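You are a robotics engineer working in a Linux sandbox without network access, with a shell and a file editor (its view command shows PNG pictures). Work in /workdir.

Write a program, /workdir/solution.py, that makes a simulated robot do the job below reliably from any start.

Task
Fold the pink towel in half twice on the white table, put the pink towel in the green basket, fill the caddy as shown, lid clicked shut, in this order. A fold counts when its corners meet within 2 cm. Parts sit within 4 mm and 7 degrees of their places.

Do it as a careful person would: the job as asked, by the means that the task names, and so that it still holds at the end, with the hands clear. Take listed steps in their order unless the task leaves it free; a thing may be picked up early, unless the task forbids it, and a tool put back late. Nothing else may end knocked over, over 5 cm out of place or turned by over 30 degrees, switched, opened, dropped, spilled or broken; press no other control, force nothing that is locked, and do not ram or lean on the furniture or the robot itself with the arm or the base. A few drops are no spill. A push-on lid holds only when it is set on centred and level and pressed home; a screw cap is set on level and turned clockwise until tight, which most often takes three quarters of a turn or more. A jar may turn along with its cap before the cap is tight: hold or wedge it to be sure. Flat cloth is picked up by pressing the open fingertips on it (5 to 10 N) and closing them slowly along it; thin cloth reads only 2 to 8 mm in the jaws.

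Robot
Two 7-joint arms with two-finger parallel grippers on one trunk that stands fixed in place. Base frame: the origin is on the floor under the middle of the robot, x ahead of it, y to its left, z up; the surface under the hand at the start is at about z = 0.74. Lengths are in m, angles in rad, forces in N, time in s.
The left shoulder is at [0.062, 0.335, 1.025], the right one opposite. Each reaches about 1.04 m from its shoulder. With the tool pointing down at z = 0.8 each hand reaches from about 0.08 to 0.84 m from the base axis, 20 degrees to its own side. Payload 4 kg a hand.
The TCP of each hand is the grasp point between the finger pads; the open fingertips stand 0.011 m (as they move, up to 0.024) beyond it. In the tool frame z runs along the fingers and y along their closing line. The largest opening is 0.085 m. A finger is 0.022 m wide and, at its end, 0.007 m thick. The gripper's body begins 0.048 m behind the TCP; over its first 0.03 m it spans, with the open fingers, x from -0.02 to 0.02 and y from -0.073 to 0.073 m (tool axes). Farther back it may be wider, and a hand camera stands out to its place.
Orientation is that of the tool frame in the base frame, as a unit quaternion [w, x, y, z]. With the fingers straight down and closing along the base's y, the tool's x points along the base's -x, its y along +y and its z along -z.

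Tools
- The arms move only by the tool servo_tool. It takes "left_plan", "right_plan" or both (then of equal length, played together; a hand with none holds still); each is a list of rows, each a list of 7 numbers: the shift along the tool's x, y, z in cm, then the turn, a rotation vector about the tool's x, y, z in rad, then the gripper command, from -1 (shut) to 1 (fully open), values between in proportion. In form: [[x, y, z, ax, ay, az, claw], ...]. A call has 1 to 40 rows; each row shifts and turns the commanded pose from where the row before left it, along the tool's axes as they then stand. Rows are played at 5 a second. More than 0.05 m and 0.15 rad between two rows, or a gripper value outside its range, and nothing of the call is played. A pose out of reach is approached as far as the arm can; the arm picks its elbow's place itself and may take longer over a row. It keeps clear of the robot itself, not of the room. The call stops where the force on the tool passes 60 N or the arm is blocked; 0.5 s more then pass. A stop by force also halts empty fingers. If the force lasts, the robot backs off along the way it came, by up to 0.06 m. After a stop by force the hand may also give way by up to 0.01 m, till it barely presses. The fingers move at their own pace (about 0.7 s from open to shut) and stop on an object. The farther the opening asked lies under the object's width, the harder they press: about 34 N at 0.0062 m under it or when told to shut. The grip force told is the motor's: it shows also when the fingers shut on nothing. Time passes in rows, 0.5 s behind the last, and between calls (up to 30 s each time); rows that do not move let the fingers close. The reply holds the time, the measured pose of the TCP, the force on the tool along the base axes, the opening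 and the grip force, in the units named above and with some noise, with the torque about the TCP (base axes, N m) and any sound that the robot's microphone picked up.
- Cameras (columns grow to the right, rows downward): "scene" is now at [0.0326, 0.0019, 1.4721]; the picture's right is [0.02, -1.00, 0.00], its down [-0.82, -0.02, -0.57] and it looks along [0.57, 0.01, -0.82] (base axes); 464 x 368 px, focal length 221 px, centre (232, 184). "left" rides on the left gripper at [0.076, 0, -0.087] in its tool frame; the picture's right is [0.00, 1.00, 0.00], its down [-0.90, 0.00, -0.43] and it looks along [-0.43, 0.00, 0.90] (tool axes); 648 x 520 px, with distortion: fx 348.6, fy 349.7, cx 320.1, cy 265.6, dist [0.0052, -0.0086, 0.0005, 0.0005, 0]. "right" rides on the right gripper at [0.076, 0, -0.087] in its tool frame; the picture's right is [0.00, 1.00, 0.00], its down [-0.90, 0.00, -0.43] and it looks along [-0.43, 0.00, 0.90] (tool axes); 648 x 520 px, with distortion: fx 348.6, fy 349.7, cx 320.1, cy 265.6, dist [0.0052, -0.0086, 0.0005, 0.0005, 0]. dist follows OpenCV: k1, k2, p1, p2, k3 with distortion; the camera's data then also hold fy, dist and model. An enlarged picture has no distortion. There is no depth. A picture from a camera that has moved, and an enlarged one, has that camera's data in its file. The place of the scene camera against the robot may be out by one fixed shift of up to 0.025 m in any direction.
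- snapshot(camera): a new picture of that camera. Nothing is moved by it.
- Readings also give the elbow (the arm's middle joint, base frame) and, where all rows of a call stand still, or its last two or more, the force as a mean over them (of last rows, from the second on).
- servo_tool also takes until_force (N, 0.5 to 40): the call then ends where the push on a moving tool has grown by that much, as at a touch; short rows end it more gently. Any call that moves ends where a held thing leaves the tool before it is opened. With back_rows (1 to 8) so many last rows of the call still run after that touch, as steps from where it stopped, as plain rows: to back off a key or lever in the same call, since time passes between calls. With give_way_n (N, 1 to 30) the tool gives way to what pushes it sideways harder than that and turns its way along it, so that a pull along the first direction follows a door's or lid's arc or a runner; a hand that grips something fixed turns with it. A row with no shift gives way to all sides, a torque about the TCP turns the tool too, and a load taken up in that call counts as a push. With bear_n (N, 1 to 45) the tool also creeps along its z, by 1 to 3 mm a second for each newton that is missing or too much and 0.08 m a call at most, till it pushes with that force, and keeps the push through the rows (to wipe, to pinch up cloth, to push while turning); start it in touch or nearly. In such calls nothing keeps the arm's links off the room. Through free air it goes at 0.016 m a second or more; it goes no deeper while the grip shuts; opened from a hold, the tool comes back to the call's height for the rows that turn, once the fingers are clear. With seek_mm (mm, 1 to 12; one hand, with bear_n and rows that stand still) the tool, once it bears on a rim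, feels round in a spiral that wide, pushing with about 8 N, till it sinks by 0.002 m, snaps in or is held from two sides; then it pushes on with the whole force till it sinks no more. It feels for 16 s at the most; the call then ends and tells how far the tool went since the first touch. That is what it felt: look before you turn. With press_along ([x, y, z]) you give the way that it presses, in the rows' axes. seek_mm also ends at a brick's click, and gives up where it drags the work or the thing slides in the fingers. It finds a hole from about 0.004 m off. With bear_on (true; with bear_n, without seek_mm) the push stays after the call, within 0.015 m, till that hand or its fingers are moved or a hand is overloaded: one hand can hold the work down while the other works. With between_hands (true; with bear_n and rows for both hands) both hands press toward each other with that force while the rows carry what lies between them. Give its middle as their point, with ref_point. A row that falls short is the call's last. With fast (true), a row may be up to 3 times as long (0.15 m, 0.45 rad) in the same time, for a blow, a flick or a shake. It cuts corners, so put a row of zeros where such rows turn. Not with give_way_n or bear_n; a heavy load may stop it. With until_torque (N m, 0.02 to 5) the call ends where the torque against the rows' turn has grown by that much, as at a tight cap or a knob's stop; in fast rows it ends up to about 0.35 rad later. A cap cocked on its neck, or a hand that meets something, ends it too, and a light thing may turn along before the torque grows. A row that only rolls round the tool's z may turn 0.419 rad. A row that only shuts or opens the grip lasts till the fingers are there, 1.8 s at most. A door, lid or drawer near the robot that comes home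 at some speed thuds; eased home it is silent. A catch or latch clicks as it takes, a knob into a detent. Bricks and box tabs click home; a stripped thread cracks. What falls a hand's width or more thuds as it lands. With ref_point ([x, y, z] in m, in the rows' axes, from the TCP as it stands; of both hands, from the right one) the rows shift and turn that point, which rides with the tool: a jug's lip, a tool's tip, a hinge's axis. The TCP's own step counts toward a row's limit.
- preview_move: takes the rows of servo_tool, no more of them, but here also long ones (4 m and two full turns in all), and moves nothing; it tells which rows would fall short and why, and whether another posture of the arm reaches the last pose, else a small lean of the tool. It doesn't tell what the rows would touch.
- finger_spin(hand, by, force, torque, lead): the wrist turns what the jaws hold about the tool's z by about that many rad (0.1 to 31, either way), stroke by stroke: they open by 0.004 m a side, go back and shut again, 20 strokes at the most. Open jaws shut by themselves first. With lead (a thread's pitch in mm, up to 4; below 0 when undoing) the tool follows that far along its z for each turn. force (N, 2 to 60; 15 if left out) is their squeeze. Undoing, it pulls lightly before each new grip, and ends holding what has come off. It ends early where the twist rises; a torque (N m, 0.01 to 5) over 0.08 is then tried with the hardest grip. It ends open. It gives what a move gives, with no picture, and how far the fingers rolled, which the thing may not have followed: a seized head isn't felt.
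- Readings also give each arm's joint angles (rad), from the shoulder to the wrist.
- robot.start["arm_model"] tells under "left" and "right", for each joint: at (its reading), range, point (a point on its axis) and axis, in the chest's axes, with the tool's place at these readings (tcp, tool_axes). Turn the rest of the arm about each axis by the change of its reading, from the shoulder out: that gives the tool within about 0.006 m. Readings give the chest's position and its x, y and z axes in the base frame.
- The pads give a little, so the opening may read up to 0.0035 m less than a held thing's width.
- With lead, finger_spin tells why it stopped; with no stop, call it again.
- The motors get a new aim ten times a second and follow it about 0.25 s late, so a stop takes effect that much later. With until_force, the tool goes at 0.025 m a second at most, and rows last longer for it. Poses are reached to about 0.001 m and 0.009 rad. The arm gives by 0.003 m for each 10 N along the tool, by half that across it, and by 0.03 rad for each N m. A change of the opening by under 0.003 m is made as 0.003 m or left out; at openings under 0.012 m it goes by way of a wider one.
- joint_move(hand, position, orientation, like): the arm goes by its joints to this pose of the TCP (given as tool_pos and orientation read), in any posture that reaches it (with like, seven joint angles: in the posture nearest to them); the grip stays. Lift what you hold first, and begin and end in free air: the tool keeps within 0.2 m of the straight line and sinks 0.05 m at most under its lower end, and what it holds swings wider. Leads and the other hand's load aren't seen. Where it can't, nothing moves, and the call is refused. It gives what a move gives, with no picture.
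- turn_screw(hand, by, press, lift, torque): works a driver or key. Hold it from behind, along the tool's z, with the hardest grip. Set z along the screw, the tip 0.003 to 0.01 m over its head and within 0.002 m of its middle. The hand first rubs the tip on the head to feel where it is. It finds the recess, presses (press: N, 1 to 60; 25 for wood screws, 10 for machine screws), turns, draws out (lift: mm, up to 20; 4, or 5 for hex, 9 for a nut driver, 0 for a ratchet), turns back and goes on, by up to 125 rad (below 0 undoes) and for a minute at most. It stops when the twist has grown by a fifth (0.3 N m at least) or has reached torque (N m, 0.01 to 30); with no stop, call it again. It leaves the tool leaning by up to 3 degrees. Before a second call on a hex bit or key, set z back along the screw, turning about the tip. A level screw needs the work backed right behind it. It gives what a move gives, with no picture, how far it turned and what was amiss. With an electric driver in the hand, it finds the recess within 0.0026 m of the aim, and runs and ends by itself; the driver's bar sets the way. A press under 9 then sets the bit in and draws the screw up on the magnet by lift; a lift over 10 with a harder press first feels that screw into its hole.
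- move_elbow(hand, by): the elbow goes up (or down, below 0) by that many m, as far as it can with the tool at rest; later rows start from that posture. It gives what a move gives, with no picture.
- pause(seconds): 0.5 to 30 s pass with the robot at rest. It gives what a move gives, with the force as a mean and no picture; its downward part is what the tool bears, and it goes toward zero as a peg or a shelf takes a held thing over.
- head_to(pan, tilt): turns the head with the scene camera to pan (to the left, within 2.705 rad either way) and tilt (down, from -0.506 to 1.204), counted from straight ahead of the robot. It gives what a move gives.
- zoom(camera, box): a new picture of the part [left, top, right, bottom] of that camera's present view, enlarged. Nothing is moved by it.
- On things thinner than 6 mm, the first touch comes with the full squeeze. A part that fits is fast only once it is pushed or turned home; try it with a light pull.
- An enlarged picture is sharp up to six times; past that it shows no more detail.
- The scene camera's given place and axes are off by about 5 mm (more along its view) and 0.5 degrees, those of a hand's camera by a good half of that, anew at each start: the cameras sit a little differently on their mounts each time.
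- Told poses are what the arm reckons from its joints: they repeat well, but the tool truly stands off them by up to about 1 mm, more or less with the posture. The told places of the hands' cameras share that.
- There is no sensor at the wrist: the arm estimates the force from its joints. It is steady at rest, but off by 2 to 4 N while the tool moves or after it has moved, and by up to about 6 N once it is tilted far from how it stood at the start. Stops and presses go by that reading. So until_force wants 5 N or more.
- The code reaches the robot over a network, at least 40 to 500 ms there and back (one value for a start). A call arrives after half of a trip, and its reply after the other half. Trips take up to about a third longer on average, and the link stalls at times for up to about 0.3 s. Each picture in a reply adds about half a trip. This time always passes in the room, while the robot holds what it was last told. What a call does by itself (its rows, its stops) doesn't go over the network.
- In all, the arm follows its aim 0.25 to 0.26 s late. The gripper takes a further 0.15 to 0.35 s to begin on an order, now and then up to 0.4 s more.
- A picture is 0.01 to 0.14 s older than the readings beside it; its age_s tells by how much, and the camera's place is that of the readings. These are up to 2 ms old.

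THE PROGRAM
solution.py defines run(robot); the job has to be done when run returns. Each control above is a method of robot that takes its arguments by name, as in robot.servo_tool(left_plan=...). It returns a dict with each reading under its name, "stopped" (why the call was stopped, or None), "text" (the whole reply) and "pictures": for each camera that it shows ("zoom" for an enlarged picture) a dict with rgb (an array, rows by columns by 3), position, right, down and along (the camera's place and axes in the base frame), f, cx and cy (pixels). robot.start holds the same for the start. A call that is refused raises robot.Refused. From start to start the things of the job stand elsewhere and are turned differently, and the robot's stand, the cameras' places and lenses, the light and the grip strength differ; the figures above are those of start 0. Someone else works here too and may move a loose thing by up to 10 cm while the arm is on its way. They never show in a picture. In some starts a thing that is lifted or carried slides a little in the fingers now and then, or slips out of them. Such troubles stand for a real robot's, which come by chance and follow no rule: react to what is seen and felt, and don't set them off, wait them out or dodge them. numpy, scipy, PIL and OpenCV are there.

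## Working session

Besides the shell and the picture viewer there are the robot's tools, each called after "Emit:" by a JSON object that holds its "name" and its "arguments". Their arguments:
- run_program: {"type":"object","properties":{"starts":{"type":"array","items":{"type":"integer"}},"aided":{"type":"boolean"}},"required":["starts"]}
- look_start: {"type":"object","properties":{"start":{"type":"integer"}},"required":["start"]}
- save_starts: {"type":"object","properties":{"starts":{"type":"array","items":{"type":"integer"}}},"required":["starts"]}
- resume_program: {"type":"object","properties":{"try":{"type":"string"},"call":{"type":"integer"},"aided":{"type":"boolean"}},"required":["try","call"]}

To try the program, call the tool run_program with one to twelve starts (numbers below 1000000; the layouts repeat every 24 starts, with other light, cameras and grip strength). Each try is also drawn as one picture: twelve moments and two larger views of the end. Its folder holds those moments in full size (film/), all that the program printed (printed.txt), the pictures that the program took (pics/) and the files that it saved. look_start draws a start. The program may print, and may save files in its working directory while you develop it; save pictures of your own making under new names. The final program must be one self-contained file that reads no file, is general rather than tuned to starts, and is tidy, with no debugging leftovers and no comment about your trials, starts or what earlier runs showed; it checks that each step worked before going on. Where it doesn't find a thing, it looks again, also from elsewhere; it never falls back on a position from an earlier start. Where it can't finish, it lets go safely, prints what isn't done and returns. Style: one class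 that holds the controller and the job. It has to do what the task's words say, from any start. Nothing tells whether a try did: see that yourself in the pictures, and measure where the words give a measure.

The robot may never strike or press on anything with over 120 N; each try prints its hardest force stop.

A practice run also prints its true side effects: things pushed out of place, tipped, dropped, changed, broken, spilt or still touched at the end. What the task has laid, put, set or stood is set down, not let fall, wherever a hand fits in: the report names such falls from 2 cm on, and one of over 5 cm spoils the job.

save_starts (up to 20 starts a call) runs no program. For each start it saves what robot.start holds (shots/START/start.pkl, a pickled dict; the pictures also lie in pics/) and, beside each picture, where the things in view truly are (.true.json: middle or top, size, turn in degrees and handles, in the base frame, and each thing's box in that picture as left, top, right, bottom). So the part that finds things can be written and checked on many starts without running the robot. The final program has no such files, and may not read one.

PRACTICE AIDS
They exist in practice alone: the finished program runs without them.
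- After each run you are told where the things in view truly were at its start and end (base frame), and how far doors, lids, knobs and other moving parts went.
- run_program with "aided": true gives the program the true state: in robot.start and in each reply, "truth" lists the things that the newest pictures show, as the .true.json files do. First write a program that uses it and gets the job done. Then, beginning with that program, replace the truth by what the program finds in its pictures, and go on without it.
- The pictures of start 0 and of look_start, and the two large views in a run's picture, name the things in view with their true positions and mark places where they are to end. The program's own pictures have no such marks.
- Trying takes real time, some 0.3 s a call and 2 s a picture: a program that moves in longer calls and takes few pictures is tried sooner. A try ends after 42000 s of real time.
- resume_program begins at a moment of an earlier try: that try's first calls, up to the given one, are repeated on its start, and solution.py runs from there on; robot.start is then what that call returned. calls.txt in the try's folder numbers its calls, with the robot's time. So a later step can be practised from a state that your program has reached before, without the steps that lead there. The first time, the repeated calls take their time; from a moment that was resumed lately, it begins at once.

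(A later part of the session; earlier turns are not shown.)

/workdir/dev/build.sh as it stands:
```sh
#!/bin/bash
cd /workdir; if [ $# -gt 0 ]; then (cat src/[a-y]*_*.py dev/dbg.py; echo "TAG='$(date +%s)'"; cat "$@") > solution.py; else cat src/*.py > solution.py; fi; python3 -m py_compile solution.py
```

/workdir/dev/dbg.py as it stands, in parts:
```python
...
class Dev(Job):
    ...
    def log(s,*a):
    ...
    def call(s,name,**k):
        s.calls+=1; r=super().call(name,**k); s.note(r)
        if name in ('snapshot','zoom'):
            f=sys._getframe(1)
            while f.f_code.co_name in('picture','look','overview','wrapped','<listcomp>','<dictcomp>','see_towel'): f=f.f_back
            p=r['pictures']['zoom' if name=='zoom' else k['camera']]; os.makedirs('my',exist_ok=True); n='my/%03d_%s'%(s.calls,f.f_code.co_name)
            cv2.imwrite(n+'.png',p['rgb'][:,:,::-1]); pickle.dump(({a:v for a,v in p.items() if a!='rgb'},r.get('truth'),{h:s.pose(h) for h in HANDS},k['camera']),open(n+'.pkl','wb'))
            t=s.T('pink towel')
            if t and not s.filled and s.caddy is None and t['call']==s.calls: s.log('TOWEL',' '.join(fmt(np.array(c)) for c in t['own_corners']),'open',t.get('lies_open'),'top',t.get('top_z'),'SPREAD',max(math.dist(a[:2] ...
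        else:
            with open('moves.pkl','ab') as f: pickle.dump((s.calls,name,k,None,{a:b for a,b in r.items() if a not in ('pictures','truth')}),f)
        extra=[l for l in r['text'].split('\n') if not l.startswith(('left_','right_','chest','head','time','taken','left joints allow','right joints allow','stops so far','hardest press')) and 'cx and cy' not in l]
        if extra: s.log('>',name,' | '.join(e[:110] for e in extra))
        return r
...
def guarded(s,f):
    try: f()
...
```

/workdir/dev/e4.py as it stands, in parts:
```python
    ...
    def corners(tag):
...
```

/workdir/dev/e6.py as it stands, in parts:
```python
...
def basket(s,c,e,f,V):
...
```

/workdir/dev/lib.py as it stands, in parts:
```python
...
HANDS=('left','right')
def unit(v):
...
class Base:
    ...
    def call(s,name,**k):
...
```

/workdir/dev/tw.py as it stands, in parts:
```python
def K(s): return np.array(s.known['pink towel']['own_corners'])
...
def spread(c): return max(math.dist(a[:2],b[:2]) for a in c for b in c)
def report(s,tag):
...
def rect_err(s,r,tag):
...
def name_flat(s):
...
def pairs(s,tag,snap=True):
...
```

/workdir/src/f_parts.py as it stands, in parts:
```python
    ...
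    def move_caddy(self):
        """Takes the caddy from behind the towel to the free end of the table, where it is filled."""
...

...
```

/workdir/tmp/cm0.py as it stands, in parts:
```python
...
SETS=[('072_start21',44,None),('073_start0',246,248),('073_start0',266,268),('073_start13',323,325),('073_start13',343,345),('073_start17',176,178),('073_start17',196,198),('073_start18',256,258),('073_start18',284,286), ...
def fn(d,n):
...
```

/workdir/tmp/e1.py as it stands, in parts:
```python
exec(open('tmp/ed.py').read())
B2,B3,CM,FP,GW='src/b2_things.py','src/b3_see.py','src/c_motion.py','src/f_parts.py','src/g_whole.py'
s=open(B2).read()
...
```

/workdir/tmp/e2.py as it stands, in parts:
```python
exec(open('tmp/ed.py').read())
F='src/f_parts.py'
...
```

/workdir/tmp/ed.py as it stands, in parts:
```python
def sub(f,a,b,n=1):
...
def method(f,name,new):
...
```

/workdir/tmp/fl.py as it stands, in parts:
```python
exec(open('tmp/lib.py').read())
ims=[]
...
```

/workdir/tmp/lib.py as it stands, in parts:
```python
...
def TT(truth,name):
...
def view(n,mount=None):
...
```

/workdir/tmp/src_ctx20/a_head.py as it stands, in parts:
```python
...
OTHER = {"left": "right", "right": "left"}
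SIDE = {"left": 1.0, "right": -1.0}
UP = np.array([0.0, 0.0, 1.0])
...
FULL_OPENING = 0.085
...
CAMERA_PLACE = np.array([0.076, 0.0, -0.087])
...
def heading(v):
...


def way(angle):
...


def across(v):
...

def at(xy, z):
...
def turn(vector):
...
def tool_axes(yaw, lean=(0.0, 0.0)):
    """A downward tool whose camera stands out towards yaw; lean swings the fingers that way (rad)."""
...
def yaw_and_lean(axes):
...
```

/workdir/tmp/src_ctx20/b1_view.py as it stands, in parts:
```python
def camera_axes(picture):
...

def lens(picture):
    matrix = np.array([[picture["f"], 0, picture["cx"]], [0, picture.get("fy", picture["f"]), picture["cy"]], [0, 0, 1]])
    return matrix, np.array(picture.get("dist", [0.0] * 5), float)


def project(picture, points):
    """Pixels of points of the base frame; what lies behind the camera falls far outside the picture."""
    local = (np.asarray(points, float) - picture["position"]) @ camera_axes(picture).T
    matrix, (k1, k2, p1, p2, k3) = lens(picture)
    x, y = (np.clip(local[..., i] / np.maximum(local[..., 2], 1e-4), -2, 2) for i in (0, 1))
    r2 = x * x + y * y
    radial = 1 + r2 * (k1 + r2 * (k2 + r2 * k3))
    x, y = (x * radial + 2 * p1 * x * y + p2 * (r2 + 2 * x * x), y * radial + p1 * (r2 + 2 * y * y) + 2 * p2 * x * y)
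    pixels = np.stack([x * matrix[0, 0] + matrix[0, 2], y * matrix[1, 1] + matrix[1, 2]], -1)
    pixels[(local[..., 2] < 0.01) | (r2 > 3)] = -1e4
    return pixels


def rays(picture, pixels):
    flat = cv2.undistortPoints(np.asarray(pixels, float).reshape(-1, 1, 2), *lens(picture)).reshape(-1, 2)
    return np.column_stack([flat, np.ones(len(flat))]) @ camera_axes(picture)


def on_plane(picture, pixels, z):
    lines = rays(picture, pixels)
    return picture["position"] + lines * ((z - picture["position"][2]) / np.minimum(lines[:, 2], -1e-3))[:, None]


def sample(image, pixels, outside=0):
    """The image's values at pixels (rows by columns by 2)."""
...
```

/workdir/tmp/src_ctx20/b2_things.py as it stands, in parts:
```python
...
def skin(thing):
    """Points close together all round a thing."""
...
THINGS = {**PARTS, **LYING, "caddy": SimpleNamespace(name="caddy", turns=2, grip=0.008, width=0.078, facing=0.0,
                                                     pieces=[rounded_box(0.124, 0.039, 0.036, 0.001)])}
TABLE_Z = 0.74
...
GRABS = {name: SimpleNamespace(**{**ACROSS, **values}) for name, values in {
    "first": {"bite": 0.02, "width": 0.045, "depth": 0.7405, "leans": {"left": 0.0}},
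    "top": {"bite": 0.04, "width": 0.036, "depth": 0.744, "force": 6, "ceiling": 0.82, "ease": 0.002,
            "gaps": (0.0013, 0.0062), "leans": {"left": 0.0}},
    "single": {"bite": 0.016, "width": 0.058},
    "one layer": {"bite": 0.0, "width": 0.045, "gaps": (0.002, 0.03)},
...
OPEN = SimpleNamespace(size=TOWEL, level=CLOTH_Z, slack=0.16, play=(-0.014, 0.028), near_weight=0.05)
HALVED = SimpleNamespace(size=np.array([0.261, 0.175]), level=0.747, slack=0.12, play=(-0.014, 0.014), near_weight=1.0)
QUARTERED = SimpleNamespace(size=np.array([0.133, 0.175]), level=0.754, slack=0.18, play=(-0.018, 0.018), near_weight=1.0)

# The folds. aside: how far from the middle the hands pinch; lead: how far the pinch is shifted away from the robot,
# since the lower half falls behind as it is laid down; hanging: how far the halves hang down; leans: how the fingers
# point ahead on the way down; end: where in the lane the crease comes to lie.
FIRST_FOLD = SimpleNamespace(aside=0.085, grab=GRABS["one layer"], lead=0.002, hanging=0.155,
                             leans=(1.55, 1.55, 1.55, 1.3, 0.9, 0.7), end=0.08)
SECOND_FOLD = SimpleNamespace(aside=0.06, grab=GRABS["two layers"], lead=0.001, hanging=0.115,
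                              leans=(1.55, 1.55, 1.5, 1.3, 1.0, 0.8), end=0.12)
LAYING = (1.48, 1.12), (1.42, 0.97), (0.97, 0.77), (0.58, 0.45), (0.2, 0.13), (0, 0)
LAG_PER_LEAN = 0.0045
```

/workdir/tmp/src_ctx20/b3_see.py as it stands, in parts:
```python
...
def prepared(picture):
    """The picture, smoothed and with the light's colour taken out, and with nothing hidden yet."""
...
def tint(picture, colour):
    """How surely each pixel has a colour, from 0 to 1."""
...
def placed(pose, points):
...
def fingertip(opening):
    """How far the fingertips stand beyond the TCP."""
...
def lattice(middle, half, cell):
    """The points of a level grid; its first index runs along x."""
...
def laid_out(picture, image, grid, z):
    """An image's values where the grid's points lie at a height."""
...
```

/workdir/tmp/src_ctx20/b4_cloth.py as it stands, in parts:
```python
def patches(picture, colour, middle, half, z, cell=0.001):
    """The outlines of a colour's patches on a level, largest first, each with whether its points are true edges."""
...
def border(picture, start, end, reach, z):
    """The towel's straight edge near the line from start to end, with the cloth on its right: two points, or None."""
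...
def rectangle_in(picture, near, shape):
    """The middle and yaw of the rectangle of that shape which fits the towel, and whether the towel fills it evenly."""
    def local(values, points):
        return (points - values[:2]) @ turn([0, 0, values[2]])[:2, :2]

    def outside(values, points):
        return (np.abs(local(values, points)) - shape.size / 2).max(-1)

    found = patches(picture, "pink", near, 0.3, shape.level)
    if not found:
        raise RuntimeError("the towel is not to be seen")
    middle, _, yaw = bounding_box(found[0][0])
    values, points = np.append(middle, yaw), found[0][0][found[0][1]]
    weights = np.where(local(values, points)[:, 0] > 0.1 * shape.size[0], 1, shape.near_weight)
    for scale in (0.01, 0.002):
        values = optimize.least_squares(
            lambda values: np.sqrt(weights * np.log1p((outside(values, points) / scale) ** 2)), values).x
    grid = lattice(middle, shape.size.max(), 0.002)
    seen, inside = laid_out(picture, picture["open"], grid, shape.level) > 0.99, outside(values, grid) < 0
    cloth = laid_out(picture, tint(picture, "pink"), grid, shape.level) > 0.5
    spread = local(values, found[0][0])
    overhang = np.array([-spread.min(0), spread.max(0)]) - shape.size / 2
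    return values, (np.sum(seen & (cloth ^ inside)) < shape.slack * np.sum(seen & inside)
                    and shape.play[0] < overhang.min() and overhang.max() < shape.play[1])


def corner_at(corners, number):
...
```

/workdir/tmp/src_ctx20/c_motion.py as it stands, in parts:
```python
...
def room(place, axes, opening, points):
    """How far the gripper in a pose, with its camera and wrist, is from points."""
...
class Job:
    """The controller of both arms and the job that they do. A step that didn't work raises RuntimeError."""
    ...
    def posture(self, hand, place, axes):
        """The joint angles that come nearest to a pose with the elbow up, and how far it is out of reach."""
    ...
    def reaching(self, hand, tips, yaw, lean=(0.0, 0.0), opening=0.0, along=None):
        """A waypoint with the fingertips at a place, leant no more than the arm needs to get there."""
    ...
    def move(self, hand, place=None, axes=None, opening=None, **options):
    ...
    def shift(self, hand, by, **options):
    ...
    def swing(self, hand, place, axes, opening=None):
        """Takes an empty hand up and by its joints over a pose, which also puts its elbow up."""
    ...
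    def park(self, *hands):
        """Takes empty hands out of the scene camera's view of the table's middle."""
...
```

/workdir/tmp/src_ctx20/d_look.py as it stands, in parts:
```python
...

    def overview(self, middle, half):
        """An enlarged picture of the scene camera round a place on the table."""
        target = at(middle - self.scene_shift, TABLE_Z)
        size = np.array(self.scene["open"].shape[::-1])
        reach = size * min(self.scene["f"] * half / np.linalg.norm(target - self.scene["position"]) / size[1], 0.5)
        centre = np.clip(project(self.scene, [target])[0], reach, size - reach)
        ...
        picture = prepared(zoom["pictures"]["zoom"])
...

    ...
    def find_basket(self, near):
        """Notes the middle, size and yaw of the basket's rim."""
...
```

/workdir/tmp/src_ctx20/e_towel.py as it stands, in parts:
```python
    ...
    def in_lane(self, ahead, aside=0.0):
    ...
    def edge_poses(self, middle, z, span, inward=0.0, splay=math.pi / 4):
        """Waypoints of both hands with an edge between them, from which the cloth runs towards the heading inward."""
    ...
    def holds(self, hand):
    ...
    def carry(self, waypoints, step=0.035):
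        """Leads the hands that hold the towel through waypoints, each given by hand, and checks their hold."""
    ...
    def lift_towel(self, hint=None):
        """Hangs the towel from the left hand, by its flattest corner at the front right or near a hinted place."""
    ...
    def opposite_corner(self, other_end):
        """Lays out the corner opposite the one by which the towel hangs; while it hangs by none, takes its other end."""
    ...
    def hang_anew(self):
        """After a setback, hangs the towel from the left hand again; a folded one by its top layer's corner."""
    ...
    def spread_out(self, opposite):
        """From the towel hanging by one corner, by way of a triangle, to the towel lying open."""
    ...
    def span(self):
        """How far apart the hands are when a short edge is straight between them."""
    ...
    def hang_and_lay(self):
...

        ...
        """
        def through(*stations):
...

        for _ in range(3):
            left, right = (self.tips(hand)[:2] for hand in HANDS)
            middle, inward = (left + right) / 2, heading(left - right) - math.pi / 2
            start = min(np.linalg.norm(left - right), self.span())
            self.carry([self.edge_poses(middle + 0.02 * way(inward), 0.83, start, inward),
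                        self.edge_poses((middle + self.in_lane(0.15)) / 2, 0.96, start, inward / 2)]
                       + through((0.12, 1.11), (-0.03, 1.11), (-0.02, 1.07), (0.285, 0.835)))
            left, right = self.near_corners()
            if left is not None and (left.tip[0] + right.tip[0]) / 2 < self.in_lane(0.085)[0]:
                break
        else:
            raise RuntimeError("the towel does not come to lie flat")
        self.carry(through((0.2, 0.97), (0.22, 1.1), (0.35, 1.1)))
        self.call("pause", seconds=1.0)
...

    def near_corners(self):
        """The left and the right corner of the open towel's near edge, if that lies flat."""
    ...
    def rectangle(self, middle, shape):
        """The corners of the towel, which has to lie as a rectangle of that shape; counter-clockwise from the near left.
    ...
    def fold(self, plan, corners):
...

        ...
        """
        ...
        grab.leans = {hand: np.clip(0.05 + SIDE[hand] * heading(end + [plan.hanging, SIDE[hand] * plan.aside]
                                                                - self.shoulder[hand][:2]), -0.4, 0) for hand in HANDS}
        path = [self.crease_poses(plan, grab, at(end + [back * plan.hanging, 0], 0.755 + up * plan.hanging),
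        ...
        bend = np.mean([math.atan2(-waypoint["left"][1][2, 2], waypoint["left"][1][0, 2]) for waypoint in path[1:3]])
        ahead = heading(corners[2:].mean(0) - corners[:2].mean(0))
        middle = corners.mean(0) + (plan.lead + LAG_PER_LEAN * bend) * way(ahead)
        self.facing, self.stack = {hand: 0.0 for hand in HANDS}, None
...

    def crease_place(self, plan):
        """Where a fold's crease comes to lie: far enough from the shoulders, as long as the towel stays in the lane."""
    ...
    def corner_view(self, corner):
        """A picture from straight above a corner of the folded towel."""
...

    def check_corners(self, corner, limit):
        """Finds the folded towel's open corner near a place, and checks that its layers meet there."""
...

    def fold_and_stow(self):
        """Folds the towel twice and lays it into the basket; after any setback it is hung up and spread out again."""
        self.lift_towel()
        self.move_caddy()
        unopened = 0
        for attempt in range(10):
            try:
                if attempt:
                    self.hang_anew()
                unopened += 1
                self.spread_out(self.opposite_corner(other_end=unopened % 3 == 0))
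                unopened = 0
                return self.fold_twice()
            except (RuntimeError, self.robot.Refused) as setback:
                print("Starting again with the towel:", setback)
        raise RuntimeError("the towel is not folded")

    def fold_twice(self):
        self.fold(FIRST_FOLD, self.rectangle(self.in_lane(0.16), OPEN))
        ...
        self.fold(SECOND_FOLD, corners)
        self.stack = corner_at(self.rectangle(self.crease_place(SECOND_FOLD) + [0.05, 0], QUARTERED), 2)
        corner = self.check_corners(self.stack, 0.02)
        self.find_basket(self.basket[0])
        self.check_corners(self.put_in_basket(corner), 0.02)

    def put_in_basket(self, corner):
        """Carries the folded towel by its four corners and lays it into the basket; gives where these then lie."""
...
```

```bash
cd /workdir; rm -rf tmp/src_ctx21; cp -r src tmp/src_ctx21; cat > tmp/e21.py <<'E'
exec(open('tmp/ed.py').read())
# ---- constants
sub('src/b2_things.py','''# The folds. aside: how far from the middle the hands pinch; lead: how far the pinch is shifted away from the robot,
# since the lower half falls behind as it is laid down; hanging: how far the halves hang down; leans: how the fingers
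# point ahead on the way down; end: where in the lane the crease comes to lie.
FIRST_FOLD = SimpleNamespace(aside=0.085, grab=GRABS["one layer"], lead=0.002, hanging=0.155,
                             leans=(1.55, 1.55, 1.55, 1.3, 0.9, 0.7), end=0.08)
SECOND_FOLD = SimpleNamespace(aside=0.06, grab=GRABS["two layers"], lead=0.001, hanging=0.115,
                              leans=(1.55, 1.55, 1.5, 1.3, 1.0, 0.8), end=0.12)
''','''# The folds. aside: how far from the middle the hands pinch; lead and skew: how far the pinch is shifted away from the
# robot and turned, since the halves shift on each other as they are laid down; splay: how far the hands may lean apart;
# hanging: how far the halves hang down; leans: how the fingers point ahead on the way down; end: where in the lane the
# crease comes to lie.
FIRST_FOLD = SimpleNamespace(aside=0.085, grab=GRABS["one layer"], lead=0.0055, skew=-0.018, splay=0.4, hanging=0.155,
                             leans=(1.55, 1.55, 1.55, 1.3, 0.9, 0.7), end=0.08)
SECOND_FOLD = SimpleNamespace(aside=0.06, grab=GRABS["two layers"], lead=0.001, skew=0.0, splay=0.22, hanging=0.115,
                              leans=(1.55, 1.55, 1.5, 1.3, 1.0, 0.8), end=0.12)
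''')
sub('src/b2_things.py','''LAG_PER_LEAN = 0.0045
''','''LAG_PER_LEAN = 0.0045

# The folded towel's open corner: the height of its middle, and the sides, from its diagonal, from which it is looked at.
STACK_Z = 0.755
GLANCES = (0.0, -0.35, -0.7)
CORNER_PLAY = 0.02
''')
# ---- cloth
sub('src/b4_cloth.py','''    overhang = np.array([-spread.min(0), spread.max(0)]) - shape.size / 2
    return values, (np.sum(seen & (cloth ^ inside)) < shape.slack * np.sum(seen & inside)
                    and shape.play[0] < overhang.min() and overhang.max() < shape.play[1])
''','''    overhang = np.array([-spread.min(0), spread.max(0)]) - shape.size / 2
    blunt = max(np.linalg.norm(spread - shape.size / 2 * [1, side], axis=1).min() for side in (-1, 1))
    return values, (np.sum(seen & (cloth ^ inside)) < shape.slack * np.sum(seen & inside)
                    and shape.play[0] < overhang.min() and overhang.max() < shape.play[1] and blunt < 0.022)
''')
s=open('src/b4_cloth.py').read().rstrip('\n')
s+='''


def layer_tips(picture, corner):
    """The tips of the folded towel's layers round its open corner: the places from which two edges run inward."""
    def edge(angle):
        """How plainly a sharp edge runs that way from each point of the grid."""
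        along, normal, spots = way(angle), across(way(angle)), lattice((0, 0), 9, 1)
        stroke = np.exp(-0.5 * ((spots @ along / 3) ** 2 + (spots @ normal / 0.5) ** 2))
        over, onward = (cv2.filter2D(slopes @ side, -1, stroke / stroke.sum()) for side in (normal, along))
        beside = np.mean([ndimage.shift(over, (*(k * normal), 0), order=1) for k in (-3, 3)], 0)
        sharp = np.linalg.norm([over, over - beside], axis=3).min(0) - 2 * np.linalg.norm(onward, axis=2)
        return np.min([ndimage.shift(sharp, -k * along, order=1) for k in (4, 9, 14)], 0)

    grid = corner.tip - lattice((0, 0), 0.04, 0.0004) @ np.array([corner.inward, across(corner.inward)])
    light = np.log(laid_out(picture, picture["smooth"], grid, STACK_Z) + 15)
    slopes = np.stack([ndimage.gaussian_filter(light, (0.9, 0.9, 0), order=order) for order in ((1, 0, 0), (0, 1, 0))], -1)
    angles = np.radians(np.arange(105, 166, 7.5))
    left, right = ({angle: edge(side * angle) for angle in angles} for side in (1, -1))
    score = np.max([np.minimum(left[a], right[b]) for a in angles for b in angles if 4.1 < a + b < 5.3], 0)
    score *= np.max([laid_out(picture, tint(picture, "pink"), grid + depth * corner.inward, STACK_Z)
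                     for depth in (0.002, 0.004, 0.006)], 0) > 0.5
    return grid[(score >= ndimage.maximum_filter(score, (9, 5))) & (score > 0.018)]


'''
open('src/b4_cloth.py','w').write(s)
sub('src/b1_view.py','''def on_plane(picture, pixels, z):
    lines = rays(picture, pixels)
    return picture["position"] + lines * ((z - picture["position"][2]) / np.minimum(lines[:, 2], -1e-3))[:, None]


''','')
# ---- looking
method('src/d_look.py','overview','''    def enlarged(self, camera, picture, target, half):
        """An enlarged picture of what lies round a place in a camera's present view."""
        size = np.array(picture["open"].shape[::-1])
        reach = size * min(picture["f"] * half / np.linalg.norm(target - picture["position"]) / size[1], 0.5)
        centre = np.clip(project(picture, [target])[0], reach, size - reach)
        zoom = self.call("zoom", camera=camera, box=[*map(float, centre - reach), *map(float, centre + reach)])
        return prepared(zoom["pictures"]["zoom"])

    def overview(self, middle, half):
        """An enlarged picture of the scene camera round a place on the table."""
        picture = self.enlarged("scene", self.scene, at(middle - self.scene_shift, TABLE_Z), half)
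        return {**picture, "position": picture["position"] + at(self.scene_shift, 0)}
''')
# ---- towel
sub('src/e_towel.py','''                                                                - self.shoulder[hand][:2]), -0.4, 0) for hand in HANDS}''','''                                                                - self.shoulder[hand][:2]), -plan.splay, 0)
                      for hand in HANDS}''')
sub('src/e_towel.py','''        ahead = heading(corners[2:].mean(0) - corners[:2].mean(0))
''','''        ahead = heading(corners[2:].mean(0) - corners[:2].mean(0)) + plan.skew
''')
sub('src/e_towel.py','''        for _ in range(3):
            left, right = (self.tips(hand)[:2] for hand in HANDS)
            middle, inward = (left + right) / 2, heading(left - right) - math.pi / 2
            start = min(np.linalg.norm(left - right), self.span())
            self.carry([self.edge_poses(middle + 0.02 * way(inward), 0.83, start, inward),
                        self.edge_poses((middle + self.in_lane(0.15)) / 2, 0.96, start, inward / 2)]
                       + through((0.12, 1.11), (-0.03, 1.11), (-0.02, 1.07), (0.285, 0.835)))
            left, right = self.near_corners()
            if left is not None and (left.tip[0] + right.tip[0]) / 2 < self.in_lane(0.085)[0]:
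                break
        else:
            raise RuntimeError("the towel does not come to lie flat")
''','''        left, right = (self.tips(hand)[:2] for hand in HANDS)
        middle, inward = (left + right) / 2, heading(left - right) - math.pi / 2
        start = min(np.linalg.norm(left - right), self.span())
        self.carry([self.edge_poses(middle + 0.02 * way(inward), 0.83, start, inward),
                    self.edge_poses((middle + self.in_lane(0.15)) / 2, 0.96, start, inward / 2)]
                   + through((0.12, 1.11), (-0.03, 1.11), (-0.02, 1.07), (0.285, 0.835)))
        left, right = self.near_corners()
        if left is None or (left.tip[0] + right.tip[0]) / 2 > self.in_lane(0.095)[0]:
            raise RuntimeError("the towel does not come to lie flat")
''')
method('src/e_towel.py','check_corners','''    def open_corner(self, corner):
        """Finds the folded towel's open corner near a place."""
        for _ in range(2):
            picture, before = self.corner_view(corner), corner.tip
            for reach in (0.045, 0.015):
                ahead, over = way(heading(corner.inward) + math.pi / 4), way(heading(corner.inward) + 3 * math.pi / 4)
                left = border(picture, corner.tip + 0.01 * ahead, corner.tip + 0.1 * ahead, reach, 0.753)
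                near = border(picture, corner.tip - 0.13 * over, corner.tip - 0.01 * over, reach, 0.753)
                if left is None or near is None:
                    raise RuntimeError("the folded towel's edges are not to be seen")
                ways = unit(left[1] - left[0]), unit(near[0] - near[1])
                along = np.linalg.solve(np.column_stack([ways[0], -ways[1]]), near[0] - left[0])[0]
                corner = SimpleNamespace(tip=left[0] + along * ways[0], inward=unit(ways[0] + ways[1]))
            if math.dist(corner.tip, before) < 0.02:
                break
        return corner

    def glance(self, corner, side):
        """An enlarged picture of the open corner, taken aslant from the heading side and clear of the parts."""
        target, lean = at(corner.tip + 0.008 * corner.inward, STACK_Z), -0.35 * way(side)
        parts = np.vstack([placed(pose, skin(THINGS[key])) for key, pose in self.loose.items()])
        for distance in np.arange(0.2, 0.35, 0.02):
            camera = target + distance * at(math.cos(0.7) * way(side), math.sin(0.7))
            tips = camera - tool_axes(side, lean) @ (CAMERA_PLACE - fingertip(FULL_OPENING) * UP)
            waypoint = self.reaching("left", tips, side, lean, FULL_OPENING)
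            if room(*waypoint, parts) > 0.015:
                break
        self.move("left", *waypoint)
        return self.enlarged("left", self.picture("left"), target, 0.055)

    def check_corners(self, near, limit):
        """Checks that the four corners meet near a place, by how widely their tips show from several sides."""
        self.stack = near
        corner = self.stack = self.open_corner(near)
        widths = []
        for side in heading(-corner.inward) + np.array(GLANCES):
            tips = layer_tips(self.glance(corner, side), corner)
            if len(tips) > 1:
                widths.append(np.ptp(tips @ across(way(side))))
        self.spread = max(widths, default=math.inf)
        print(f"The towel's corners lie {1000 * self.spread:.0f} mm apart.")
        if self.spread > limit:
            raise RuntimeError("its corners do not meet")
        return corner
''')
method('src/e_towel.py','fold_and_stow','''    def fold_and_stow(self):
        """Folds the towel twice and lays it into the basket; after any setback it is hung up and spread out again."""
        self.lift_towel()
        self.move_caddy()
        for attempt in range(10):
            try:
                same_grip = attempt > 0 and self.holds("left")
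                if attempt:
                    self.hang_anew()
                self.spread_out(self.opposite_corner(other_end=same_grip))
                return self.fold_twice(CORNER_PLAY)
            except (RuntimeError, self.robot.Refused) as setback:
                print("Starting again with the towel:", setback)
        raise RuntimeError("the towel is not folded")
''')
sub('src/e_towel.py','def fold_twice(self):','def fold_twice(self, limit):')
sub('src/e_towel.py','''        self.stack = corner_at(self.rectangle(self.crease_place(SECOND_FOLD) + [0.05, 0], QUARTERED), 2)
        corner = self.check_corners(self.stack, 0.02)
        self.find_basket(self.basket[0])
        self.check_corners(self.put_in_basket(corner), 0.02)
''','''        corners = self.rectangle(self.crease_place(SECOND_FOLD) + [0.05, 0], QUARTERED)
        corner = self.check_corners(corner_at(corners, 2), limit)
        self.find_basket(self.basket[0])
        self.check_corners(self.put_in_basket(corner), limit)
''')
E
python3 tmp/e21.py && python3 tmp/names.py; grep -n "on_plane" src/* dev/dbg.py dev/tw.py; cat > tmp/fl2.py <<'E'
exec(open('tmp/lib.py').read())
for f in sorted(glob.glob('runs/07[2356]_*/my/*_rectangle.png')):
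    p=view(f); t=TT(p['truth'],'pink towel'); c=np.array(t['own_corners']); sp=max(math.dist(a[:2],b[:2]) for a in c for b in c)
    shape,n=(OPEN,'O') if sp>0.37 else (HALVED,'H') if sp>0.2 else (QUARTERED,'Q')
    m=np.array(t['centre'][:2]); fit,even=rectangle_in(p,m,shape)
    o=patches(p,'pink',m,0.3,shape.level)[0][0]; sp=(o-fit[:2])@turn([0,0,fit[2]])[:2,:2]
    print(f[5:-14],n,even,[round(1000*np.linalg.norm(sp-shape.size/2*[1,s],axis=1).min()) for s in (-1,1)],end=' ; ')
E
python3 tmp/fl2.py
```

```text
undefined set()
unknown attrs set()
unused {'on_plane'} {'work'}
072_start21/my/011 H True [5, 9] ; 072_start21/my/014 H True [6, 7] ; 072_start21/my/036 Q True [12, 7] ; 072_start21/my/040 Q True [12, 5] ; 073_start0/my/115 O True [3, 4] ; 073_start0/my/117 O True [3, 4] ; 073_start0/my/191 O True [3, 3] ; 073_start0/my/193 O True [3, 3] ; 073_start0/my/217 H True [4, 8] ; 073_start0/my/220 H True [6, 7] ; 073_start0/my/238 Q True [12, 6] ; 073_start0/my/242 Q True [11, 4] ; 073_start13/my/128 O False [2, 33] ; 073_start13/my/130 O False [1, 33] ; 073_start13/my/154 H True [3, 5] ; 073_start13/my/157 H True [4, 4] ; 073_start13/my/175 Q False [17, 3] ; 073_start13/my/267 O True [3, 4] ; 073_start13/my/269 O True [2, 4] ; 073_start13/my/294 H True [2, 5] ; 073_start13/my/297 H True [1, 5] ; 073_start13/my/315 Q True [10, 2] ; 073_start13/my/319 Q True [9, 1] ; 073_start17/my/114 O True [2, 3] ; 073_start17/my/116 O True [2, 3] ; 073_start17/my/143 H True [5, 4] ; 073_start17/my/146 H True [6, 2] ; 073_start17/my/168 Q True [11, 4] ; 073_start17/my/172 Q True [11, 3] ; 073_start18/my/193 O True [2, 4] ; 073_start18/my/195 O True [2, 3] ; 073_start18/my/224 H True [3, 3] ; 073_start18/my/227 H True [4, 3] ; 073_start18/my/248 Q True [10, 6] ; 073_start18/my/252 Q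 True [8, 5] ; 073_start19/my/101 O True [2, 3] ; 073_start19/my/103 O True [2, 3] ; 073_start19/my/264 O True [2, 2] ; 073_start19/my/266 O True [1, 2] ; 073_start2/my/127 O True [2, 4] ; 073_start2/my/129 O True [2, 4] ; 073_start2/my/220 O True [3, 2] ; 073_start2/my/222 O True [3, 2] ; 073_start22/my/084 O True [4, 4] ; 073_start22/my/086 O True [3, 4] ; 073_start22/my/110 H True [4, 10] ; 073_start22/my/113 H True [4, 10] ; 073_start22/my/131 Q True [8, 13] ; 073_start22/my/135 Q True [7, 12] ; 073_start5/my/221 O True [3, 5] ; 073_start5/my/223 O True [3, 5] ; 075_start21/my/011 H True [6, 9] ; 075_start21/my/014 H True [6, 7] ; 075_start21/my/035 Q True [13, 8] ; 075_start21/my/039 Q True [16, 10] ; 076_start21/my/011 H True [6, 9] ; 076_start21/my/014 H True [6, 6] ; 076_start21/my/032 Q True [16, 8] ; 076_start21/my/036 Q True [15, 6] ; 
```

```bash
cd /workdir; cat > dev/h14.py <<'E'
GLANCES=(0.35,0.0,-0.35,-0.7)
def run(robot):
    s=Dev(robot); s.log('layout',s.layout); s.cycle=0; s.spread=0
    rect,check,glance=s.rectangle,s.check_corners,s.glance
    def rect2(middle,shape):
        r=None
        try: r=rect(middle,shape)
        finally:
            if shape is OPEN:
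                name_flat(s); s.log('## parity',s.ids[0]); s.cycle+=1
                SECOND_FOLD.aside=0.07 if (s.cycle+ORDER.index(s.layout if s.layout in ORDER else 2))%2 else 0.06; s.log('## aside',SECOND_FOLD.aside)
            elif shape is HALVED: report(s,'fold1')
            else: pairs(s,'fold2',False)
        rect_err(s,r,'rect'); return r
    def glance2(corner,side):
        p=glance(corner,side); u=across(way(side))
        pickle.dump((corner.tip,corner.inward,side,s.ids),open('my/%03d_corner.pk'%s.calls,'wb'))
        s.log('## glance %.2f true width %.1f'%(side,1000*np.ptp(K(s)[:,:2]@u)),'tips',s.tips('left')); return p
    def check2(c,limit):
        basket=c.tip[1]>s.lane.left
        try: return check(c,0.0 if basket else 0.026)
        finally:
            if basket: pairs(s,'basket',False)
            s.log('## measured %.1f true %.1f'%(1000*s.spread,1000*spread(K(s))))
    def timed(f,limit):
        def g(*a,**k):
            if time.time()-s.t0>limit: raise SystemError('enough')
            return f(*a,**k)
        return g
    s.rectangle=rect2; s.check_corners=check2; s.glance=glance2
    s.spread_out=timed(s.spread_out,4700); s.hang_anew=timed(s.hang_anew,6000); s.lift_towel=timed(s.lift_towel,6100)
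    guarded(s,s.work)
ORDER=[2,5,23,4,19,3,12,16]
E
sed -i "s/in('picture','look','overview',/in('picture','look','overview','enlarged',/" dev/dbg.py
dev/build.sh; python3 tmp/names.py; dev/build.sh dev/tw.py dev/h14.py; cat > tmp/g1.py <<'E'
exec(open('tmp/cm0.py').read().split("if __name__")[0])
import time
for d,a,b in SETS[1:5]:
    p=view(fn(d,b)); t=TT(p['truth'],'pink towel'); c=np.array(t['own_corners']); out=way(yaw_and_lean(p['poses']['left'][1])[0])
    corner=SimpleNamespace(tip=c[:,:2].mean(0)+0.003*out,inward=-out); t0=time.time(); tips=layer_tips(p,corner)
    print(len(tips),np.ptp(tips@across(out)),np.ptp(c[:,:2]@across(out)),time.time()-t0)
# reach of the glances
class R: pass
j=Job.__new__(Job); j.shoulder={h:np.array([0.06,0.33*SIDE[h],1.025]) for h in HANDS}
for tip in ([0.66,-0.12],[0.66,0.1],[0.63,-0.2],[0.66,-0.2],[0.48,0.3],[0.46,0.41],[0.6,0.23],[0.48,0.55],[0.6,0.55]):
    o=[]
    for side in -0.785+np.array([0.35,0,-0.35,-0.7]):
        lean=-0.35*way(side); cam=at(tip,0.755)+0.2*at(math.cos(.7)*way(side),math.sin(.7)); tips=cam-tool_axes(side,lean)@(CAMERA_PLACE-fingertip(FULL_OPENING)*UP)
        w=j.reaching('left',tips,side,lean,FULL_OPENING); l=yaw_and_lean(w[1])[1]; o.append('out %.2f extra %.2f z %.3f'%(j.posture('left',*w[:2])[1],np.linalg.norm(l-lean),tips[2]))
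    print(tip,' | '.join(o))
E
python3 tmp/g1.py; sed -n 1,8p src/b3_see.py; grep -n "def fingertip" -A4 src/*.py
```

```text
undefined set()
unknown attrs set()
unused {'rays'} {'work'}
4 0.019999999999999907 0.021729230473389982 0.9386007785797119
6 0.02519999999999989 0.021217017585526854 0.9021594524383545
6 0.031199999999999728 0.02867123287671236 0.8948101997375488
5 0.02719999999999989 0.024475587548758337 0.8347885608673096
[0.66, -0.12] out -0.01 extra 0.65 z 0.818 | out -0.01 extra 0.65 z 0.818 | out -0.00 extra 0.60 z 0.818 | out -0.00 extra 0.50 z 0.818
[0.66, 0.1] out -0.01 extra 0.33 z 0.818 | out -0.00 extra 0.28 z 0.818 | out -0.01 extra 0.20 z 0.818 | out -0.01 extra 0.08 z 0.818
[0.63, -0.2] out -0.01 extra 0.73 z 0.818 | out -0.00 extra 0.73 z 0.818 | out -0.00 extra 0.70 z 0.818 | out -0.00 extra 0.63 z 0.818
[0.66, -0.2] out -0.01 extra 0.80 z 0.818 | out -0.00 extra 0.80 z 0.818 | out -0.00 extra 0.78 z 0.818 | out -0.01 extra 0.70 z 0.818
[0.48, 0.3] out -0.14 extra 0.00 z 0.818 | out -0.15 extra 0.00 z 0.818 | out -0.18 extra 0.00 z 0.818 | out -0.21 extra 0.00 z 0.818
[0.46, 0.41] out -0.16 extra 0.00 z 0.818 | out -0.18 extra 0.00 z 0.818 | out -0.21 extra 0.00 z 0.818 | out -0.18 extra 0.00 z 0.818
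[0.6, 0.23] out -0.01 extra 0.00 z 0.818 | out -0.02 extra 0.00 z 0.818 | out -0.05 extra 0.00 z 0.818 | out -0.10 extra 0.00 z 0.818
[0.48, 0.55] out -0.12 extra 0.00 z 0.818 | out -0.16 extra 0.00 z 0.818 | out -0.21 extra 0.00 z 0.818 | out -0.20 extra 0.00 z 0.818
[0.6, 0.55] out -0.01 extra 0.00 z 0.818 | out -0.05 extra 0.00 z 0.818 | out -0.10 extra 0.00 z 0.818 | out -0.15 extra 0.00 z 0.818
def remounted(picture, mount):
    """The picture with its camera shifted and turned, in the camera's own axes."""
    axes = camera_axes(picture)
    right, down, along = turn(mount[3:]) @ axes
    return {**picture, "position": picture["position"] + mount[:3] @ axes, "right": right, "down": down, "along": along}


def prepared(picture):
src/b3_see.py:67:def fingertip(opening):
src/b3_see.py-68-    """How far the fingertips stand beyond the TCP."""
src/b3_see.py-69-    return 0.011 + 0.92 * (math.sqrt(0.05714 ** 2 - (opening / 2 - 0.0049) ** 2) - 0.04304)
src/b3_see.py-70-
src/b3_see.py-71-
```

```bash
cd /workdir; cat > tmp/e22.py <<'E'
exec(open('tmp/ed.py').read())
sub('src/b1_view.py','''def rays(picture, pixels):
    flat = cv2.undistortPoints(np.asarray(pixels, float).reshape(-1, 1, 2), *lens(picture)).reshape(-1, 2)
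    return np.column_stack([flat, np.ones(len(flat))]) @ camera_axes(picture)


''','')
sub('src/b1_view.py','''def lens(picture):
    matrix = np.array([[picture["f"], 0, picture["cx"]], [0, picture.get("fy", picture["f"]), picture["cy"]], [0, 0, 1]])
    return matrix, np.array(picture.get("dist", [0.0] * 5), float)


''','')
sub('src/b1_view.py','''    matrix, (k1, k2, p1, p2, k3) = lens(picture)
''','''    k1, k2, p1, p2, k3 = picture.get("dist", [0.0] * 5)
''')
sub('src/b1_view.py','''np.stack([x * matrix[0, 0] + matrix[0, 2], y * matrix[1, 1] + matrix[1, 2]], -1)''','''np.stack([x * picture["f"] + picture["cx"], y * picture.get("fy", picture["f"]) + picture["cy"]], -1)''')
method('src/e_towel.py','glance','''    def glance(self, hand, corner, side):
        """An enlarged picture of the open corner, taken aslant from the heading side and clear of the parts."""
        target, lean = at(corner.tip + 0.008 * corner.inward, STACK_Z), -0.35 * way(side)
        parts = np.vstack([placed(pose, skin(THINGS[key])) for key, pose in self.loose.items()])
        for distance in np.arange(0.2, 0.35, 0.02):
            camera = target + distance * at(math.cos(0.7) * way(side), math.sin(0.7))
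            tips = camera - tool_axes(side, lean) @ (CAMERA_PLACE - fingertip(FULL_OPENING) * UP)
            waypoint = self.reaching(hand, tips, side, lean, FULL_OPENING)
            if room(*waypoint, parts) > 0.015:
                break
        if math.dist(self.tips(hand), tips) > 0.2:
            self.swing(hand, *waypoint)
        self.move(hand, *waypoint)
        return self.enlarged(hand, self.picture(hand), target, 0.055)
''')
sub('src/e_towel.py','''        widths = []
        for side in heading(-corner.inward) + np.array(GLANCES):
            tips = layer_tips(self.glance(corner, side), corner)
            if len(tips) > 1:
                widths.append(np.ptp(tips @ across(way(side))))
''','''        hand, widths = "left" if corner.tip[1] > 0.06 else "right", []
        self.park(OTHER[hand])
        for side in heading(-corner.inward) + np.array(GLANCES):
            tips = layer_tips(self.glance(hand, corner, side), corner)
            if len(tips) > 1:
                widths.append(np.ptp(tips @ across(way(side))))
        self.park("right")
''')
sub('dev/h14.py','def glance2(corner,side):\n        p=glance(corner,side)','def glance2(hand,corner,side):\n        p=glance(hand,corner,side)')
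sub('dev/h14.py',"'tips',s.tips('left')","hand,s.tips(hand)")
E
python3 tmp/e22.py; grep -n "lens(\|rays(" src/* dev/dbg.py dev/tw.py; dev/build.sh; python3 tmp/names.py; sed -i "s/j.reaching('left'/j.reaching(H/; s/j.posture('left'/j.posture(H/; s/^    o=\[\]/    o=[]; H='left' if tip[1]>0.06 else 'right'/; s/\[0.66,0.1\]/[0.66,0.061],[0.66,0.059]/" tmp/g1.py; python3 tmp/g1.py; sed -n '/def park/,/^$/p' src/c_motion.py; dev/build.sh dev/tw.py dev/h14.py
```

```text
undefined set()
unknown attrs set()
unused set() {'work'}
4 0.019999999999999907 0.021729230473389982 0.9239399433135986
6 0.02519999999999989 0.021217017585526854 0.965317964553833
6 0.031199999999999728 0.02867123287671236 0.9526762962341309
5 0.02719999999999989 0.024475587548758337 0.807976484298706
[0.66, -0.12] out -0.00 extra 0.18 z 0.818 | out -0.01 extra 0.05 z 0.818 | out -0.04 extra 0.00 z 0.818 | out -0.09 extra 0.00 z 0.818
[0.66, 0.061] out -0.00 extra 0.35 z 0.818 | out -0.00 extra 0.33 z 0.818 | out -0.00 extra 0.25 z 0.818 | out -0.01 extra 0.15 z 0.818
[0.66, 0.059] out -0.01 extra 0.35 z 0.818 | out -0.01 extra 0.20 z 0.818 | out -0.01 extra 0.03 z 0.818 | out -0.05 extra 0.00 z 0.818
[0.63, -0.2] out -0.00 extra 0.03 z 0.818 | out -0.03 extra 0.00 z 0.818 | out -0.07 extra 0.00 z 0.818 | out -0.12 extra 0.00 z 0.818
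[0.66, -0.2] out -0.00 extra 0.13 z 0.818 | out -0.00 extra 0.03 z 0.818 | out -0.04 extra 0.00 z 0.818 | out -0.09 extra 0.00 z 0.818
[0.48, 0.3] out -0.14 extra 0.00 z 0.818 | out -0.15 extra 0.00 z 0.818 | out -0.18 extra 0.00 z 0.818 | out -0.21 extra 0.00 z 0.818
[0.46, 0.41] out -0.16 extra 0.00 z 0.818 | out -0.18 extra 0.00 z 0.818 | out -0.21 extra 0.00 z 0.818 | out -0.18 extra 0.00 z 0.818
[0.6, 0.23] out -0.01 extra 0.00 z 0.818 | out -0.02 extra 0.00 z 0.818 | out -0.05 extra 0.00 z 0.818 | out -0.10 extra 0.00 z 0.818
[0.48, 0.55] out -0.12 extra 0.00 z 0.818 | out -0.16 extra 0.00 z 0.818 | out -0.21 extra 0.00 z 0.818 | out -0.20 extra 0.00 z 0.818
[0.6, 0.55] out -0.01 extra 0.00 z 0.818 | out -0.05 extra 0.00 z 0.818 | out -0.10 extra 0.00 z 0.818 | out -0.15 extra 0.00 z 0.818
    def park(self, *hands):
        """Takes empty hands out of the scene camera's view of the table's middle."""
        self.rise(*hands)
        for hand in hands:
            aside = -0.33 if hand == "right" else 0.3 if self.basket is None else np.clip(self.basket[0][1], 0.25, 0.5)
            if np.linalg.norm(self.pose(hand)[0] - [0.38, aside, 1.08]) > 0.02:
                self.swing(hand, np.array([0.38, aside, 1.08]), tool_axes(0))
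```

```bash
cd /workdir; sed -i 's/"left" if corner.tip\[1\] > 0.06 else "right", \[\]/"left" if corner.tip[1] > 0.09 else "right", []/' src/e_towel.py; grep -c '> 0.09 else "right"' src/e_towel.py; dev/build.sh dev/tw.py dev/h14.py && echo built
```

```text
1
built
```

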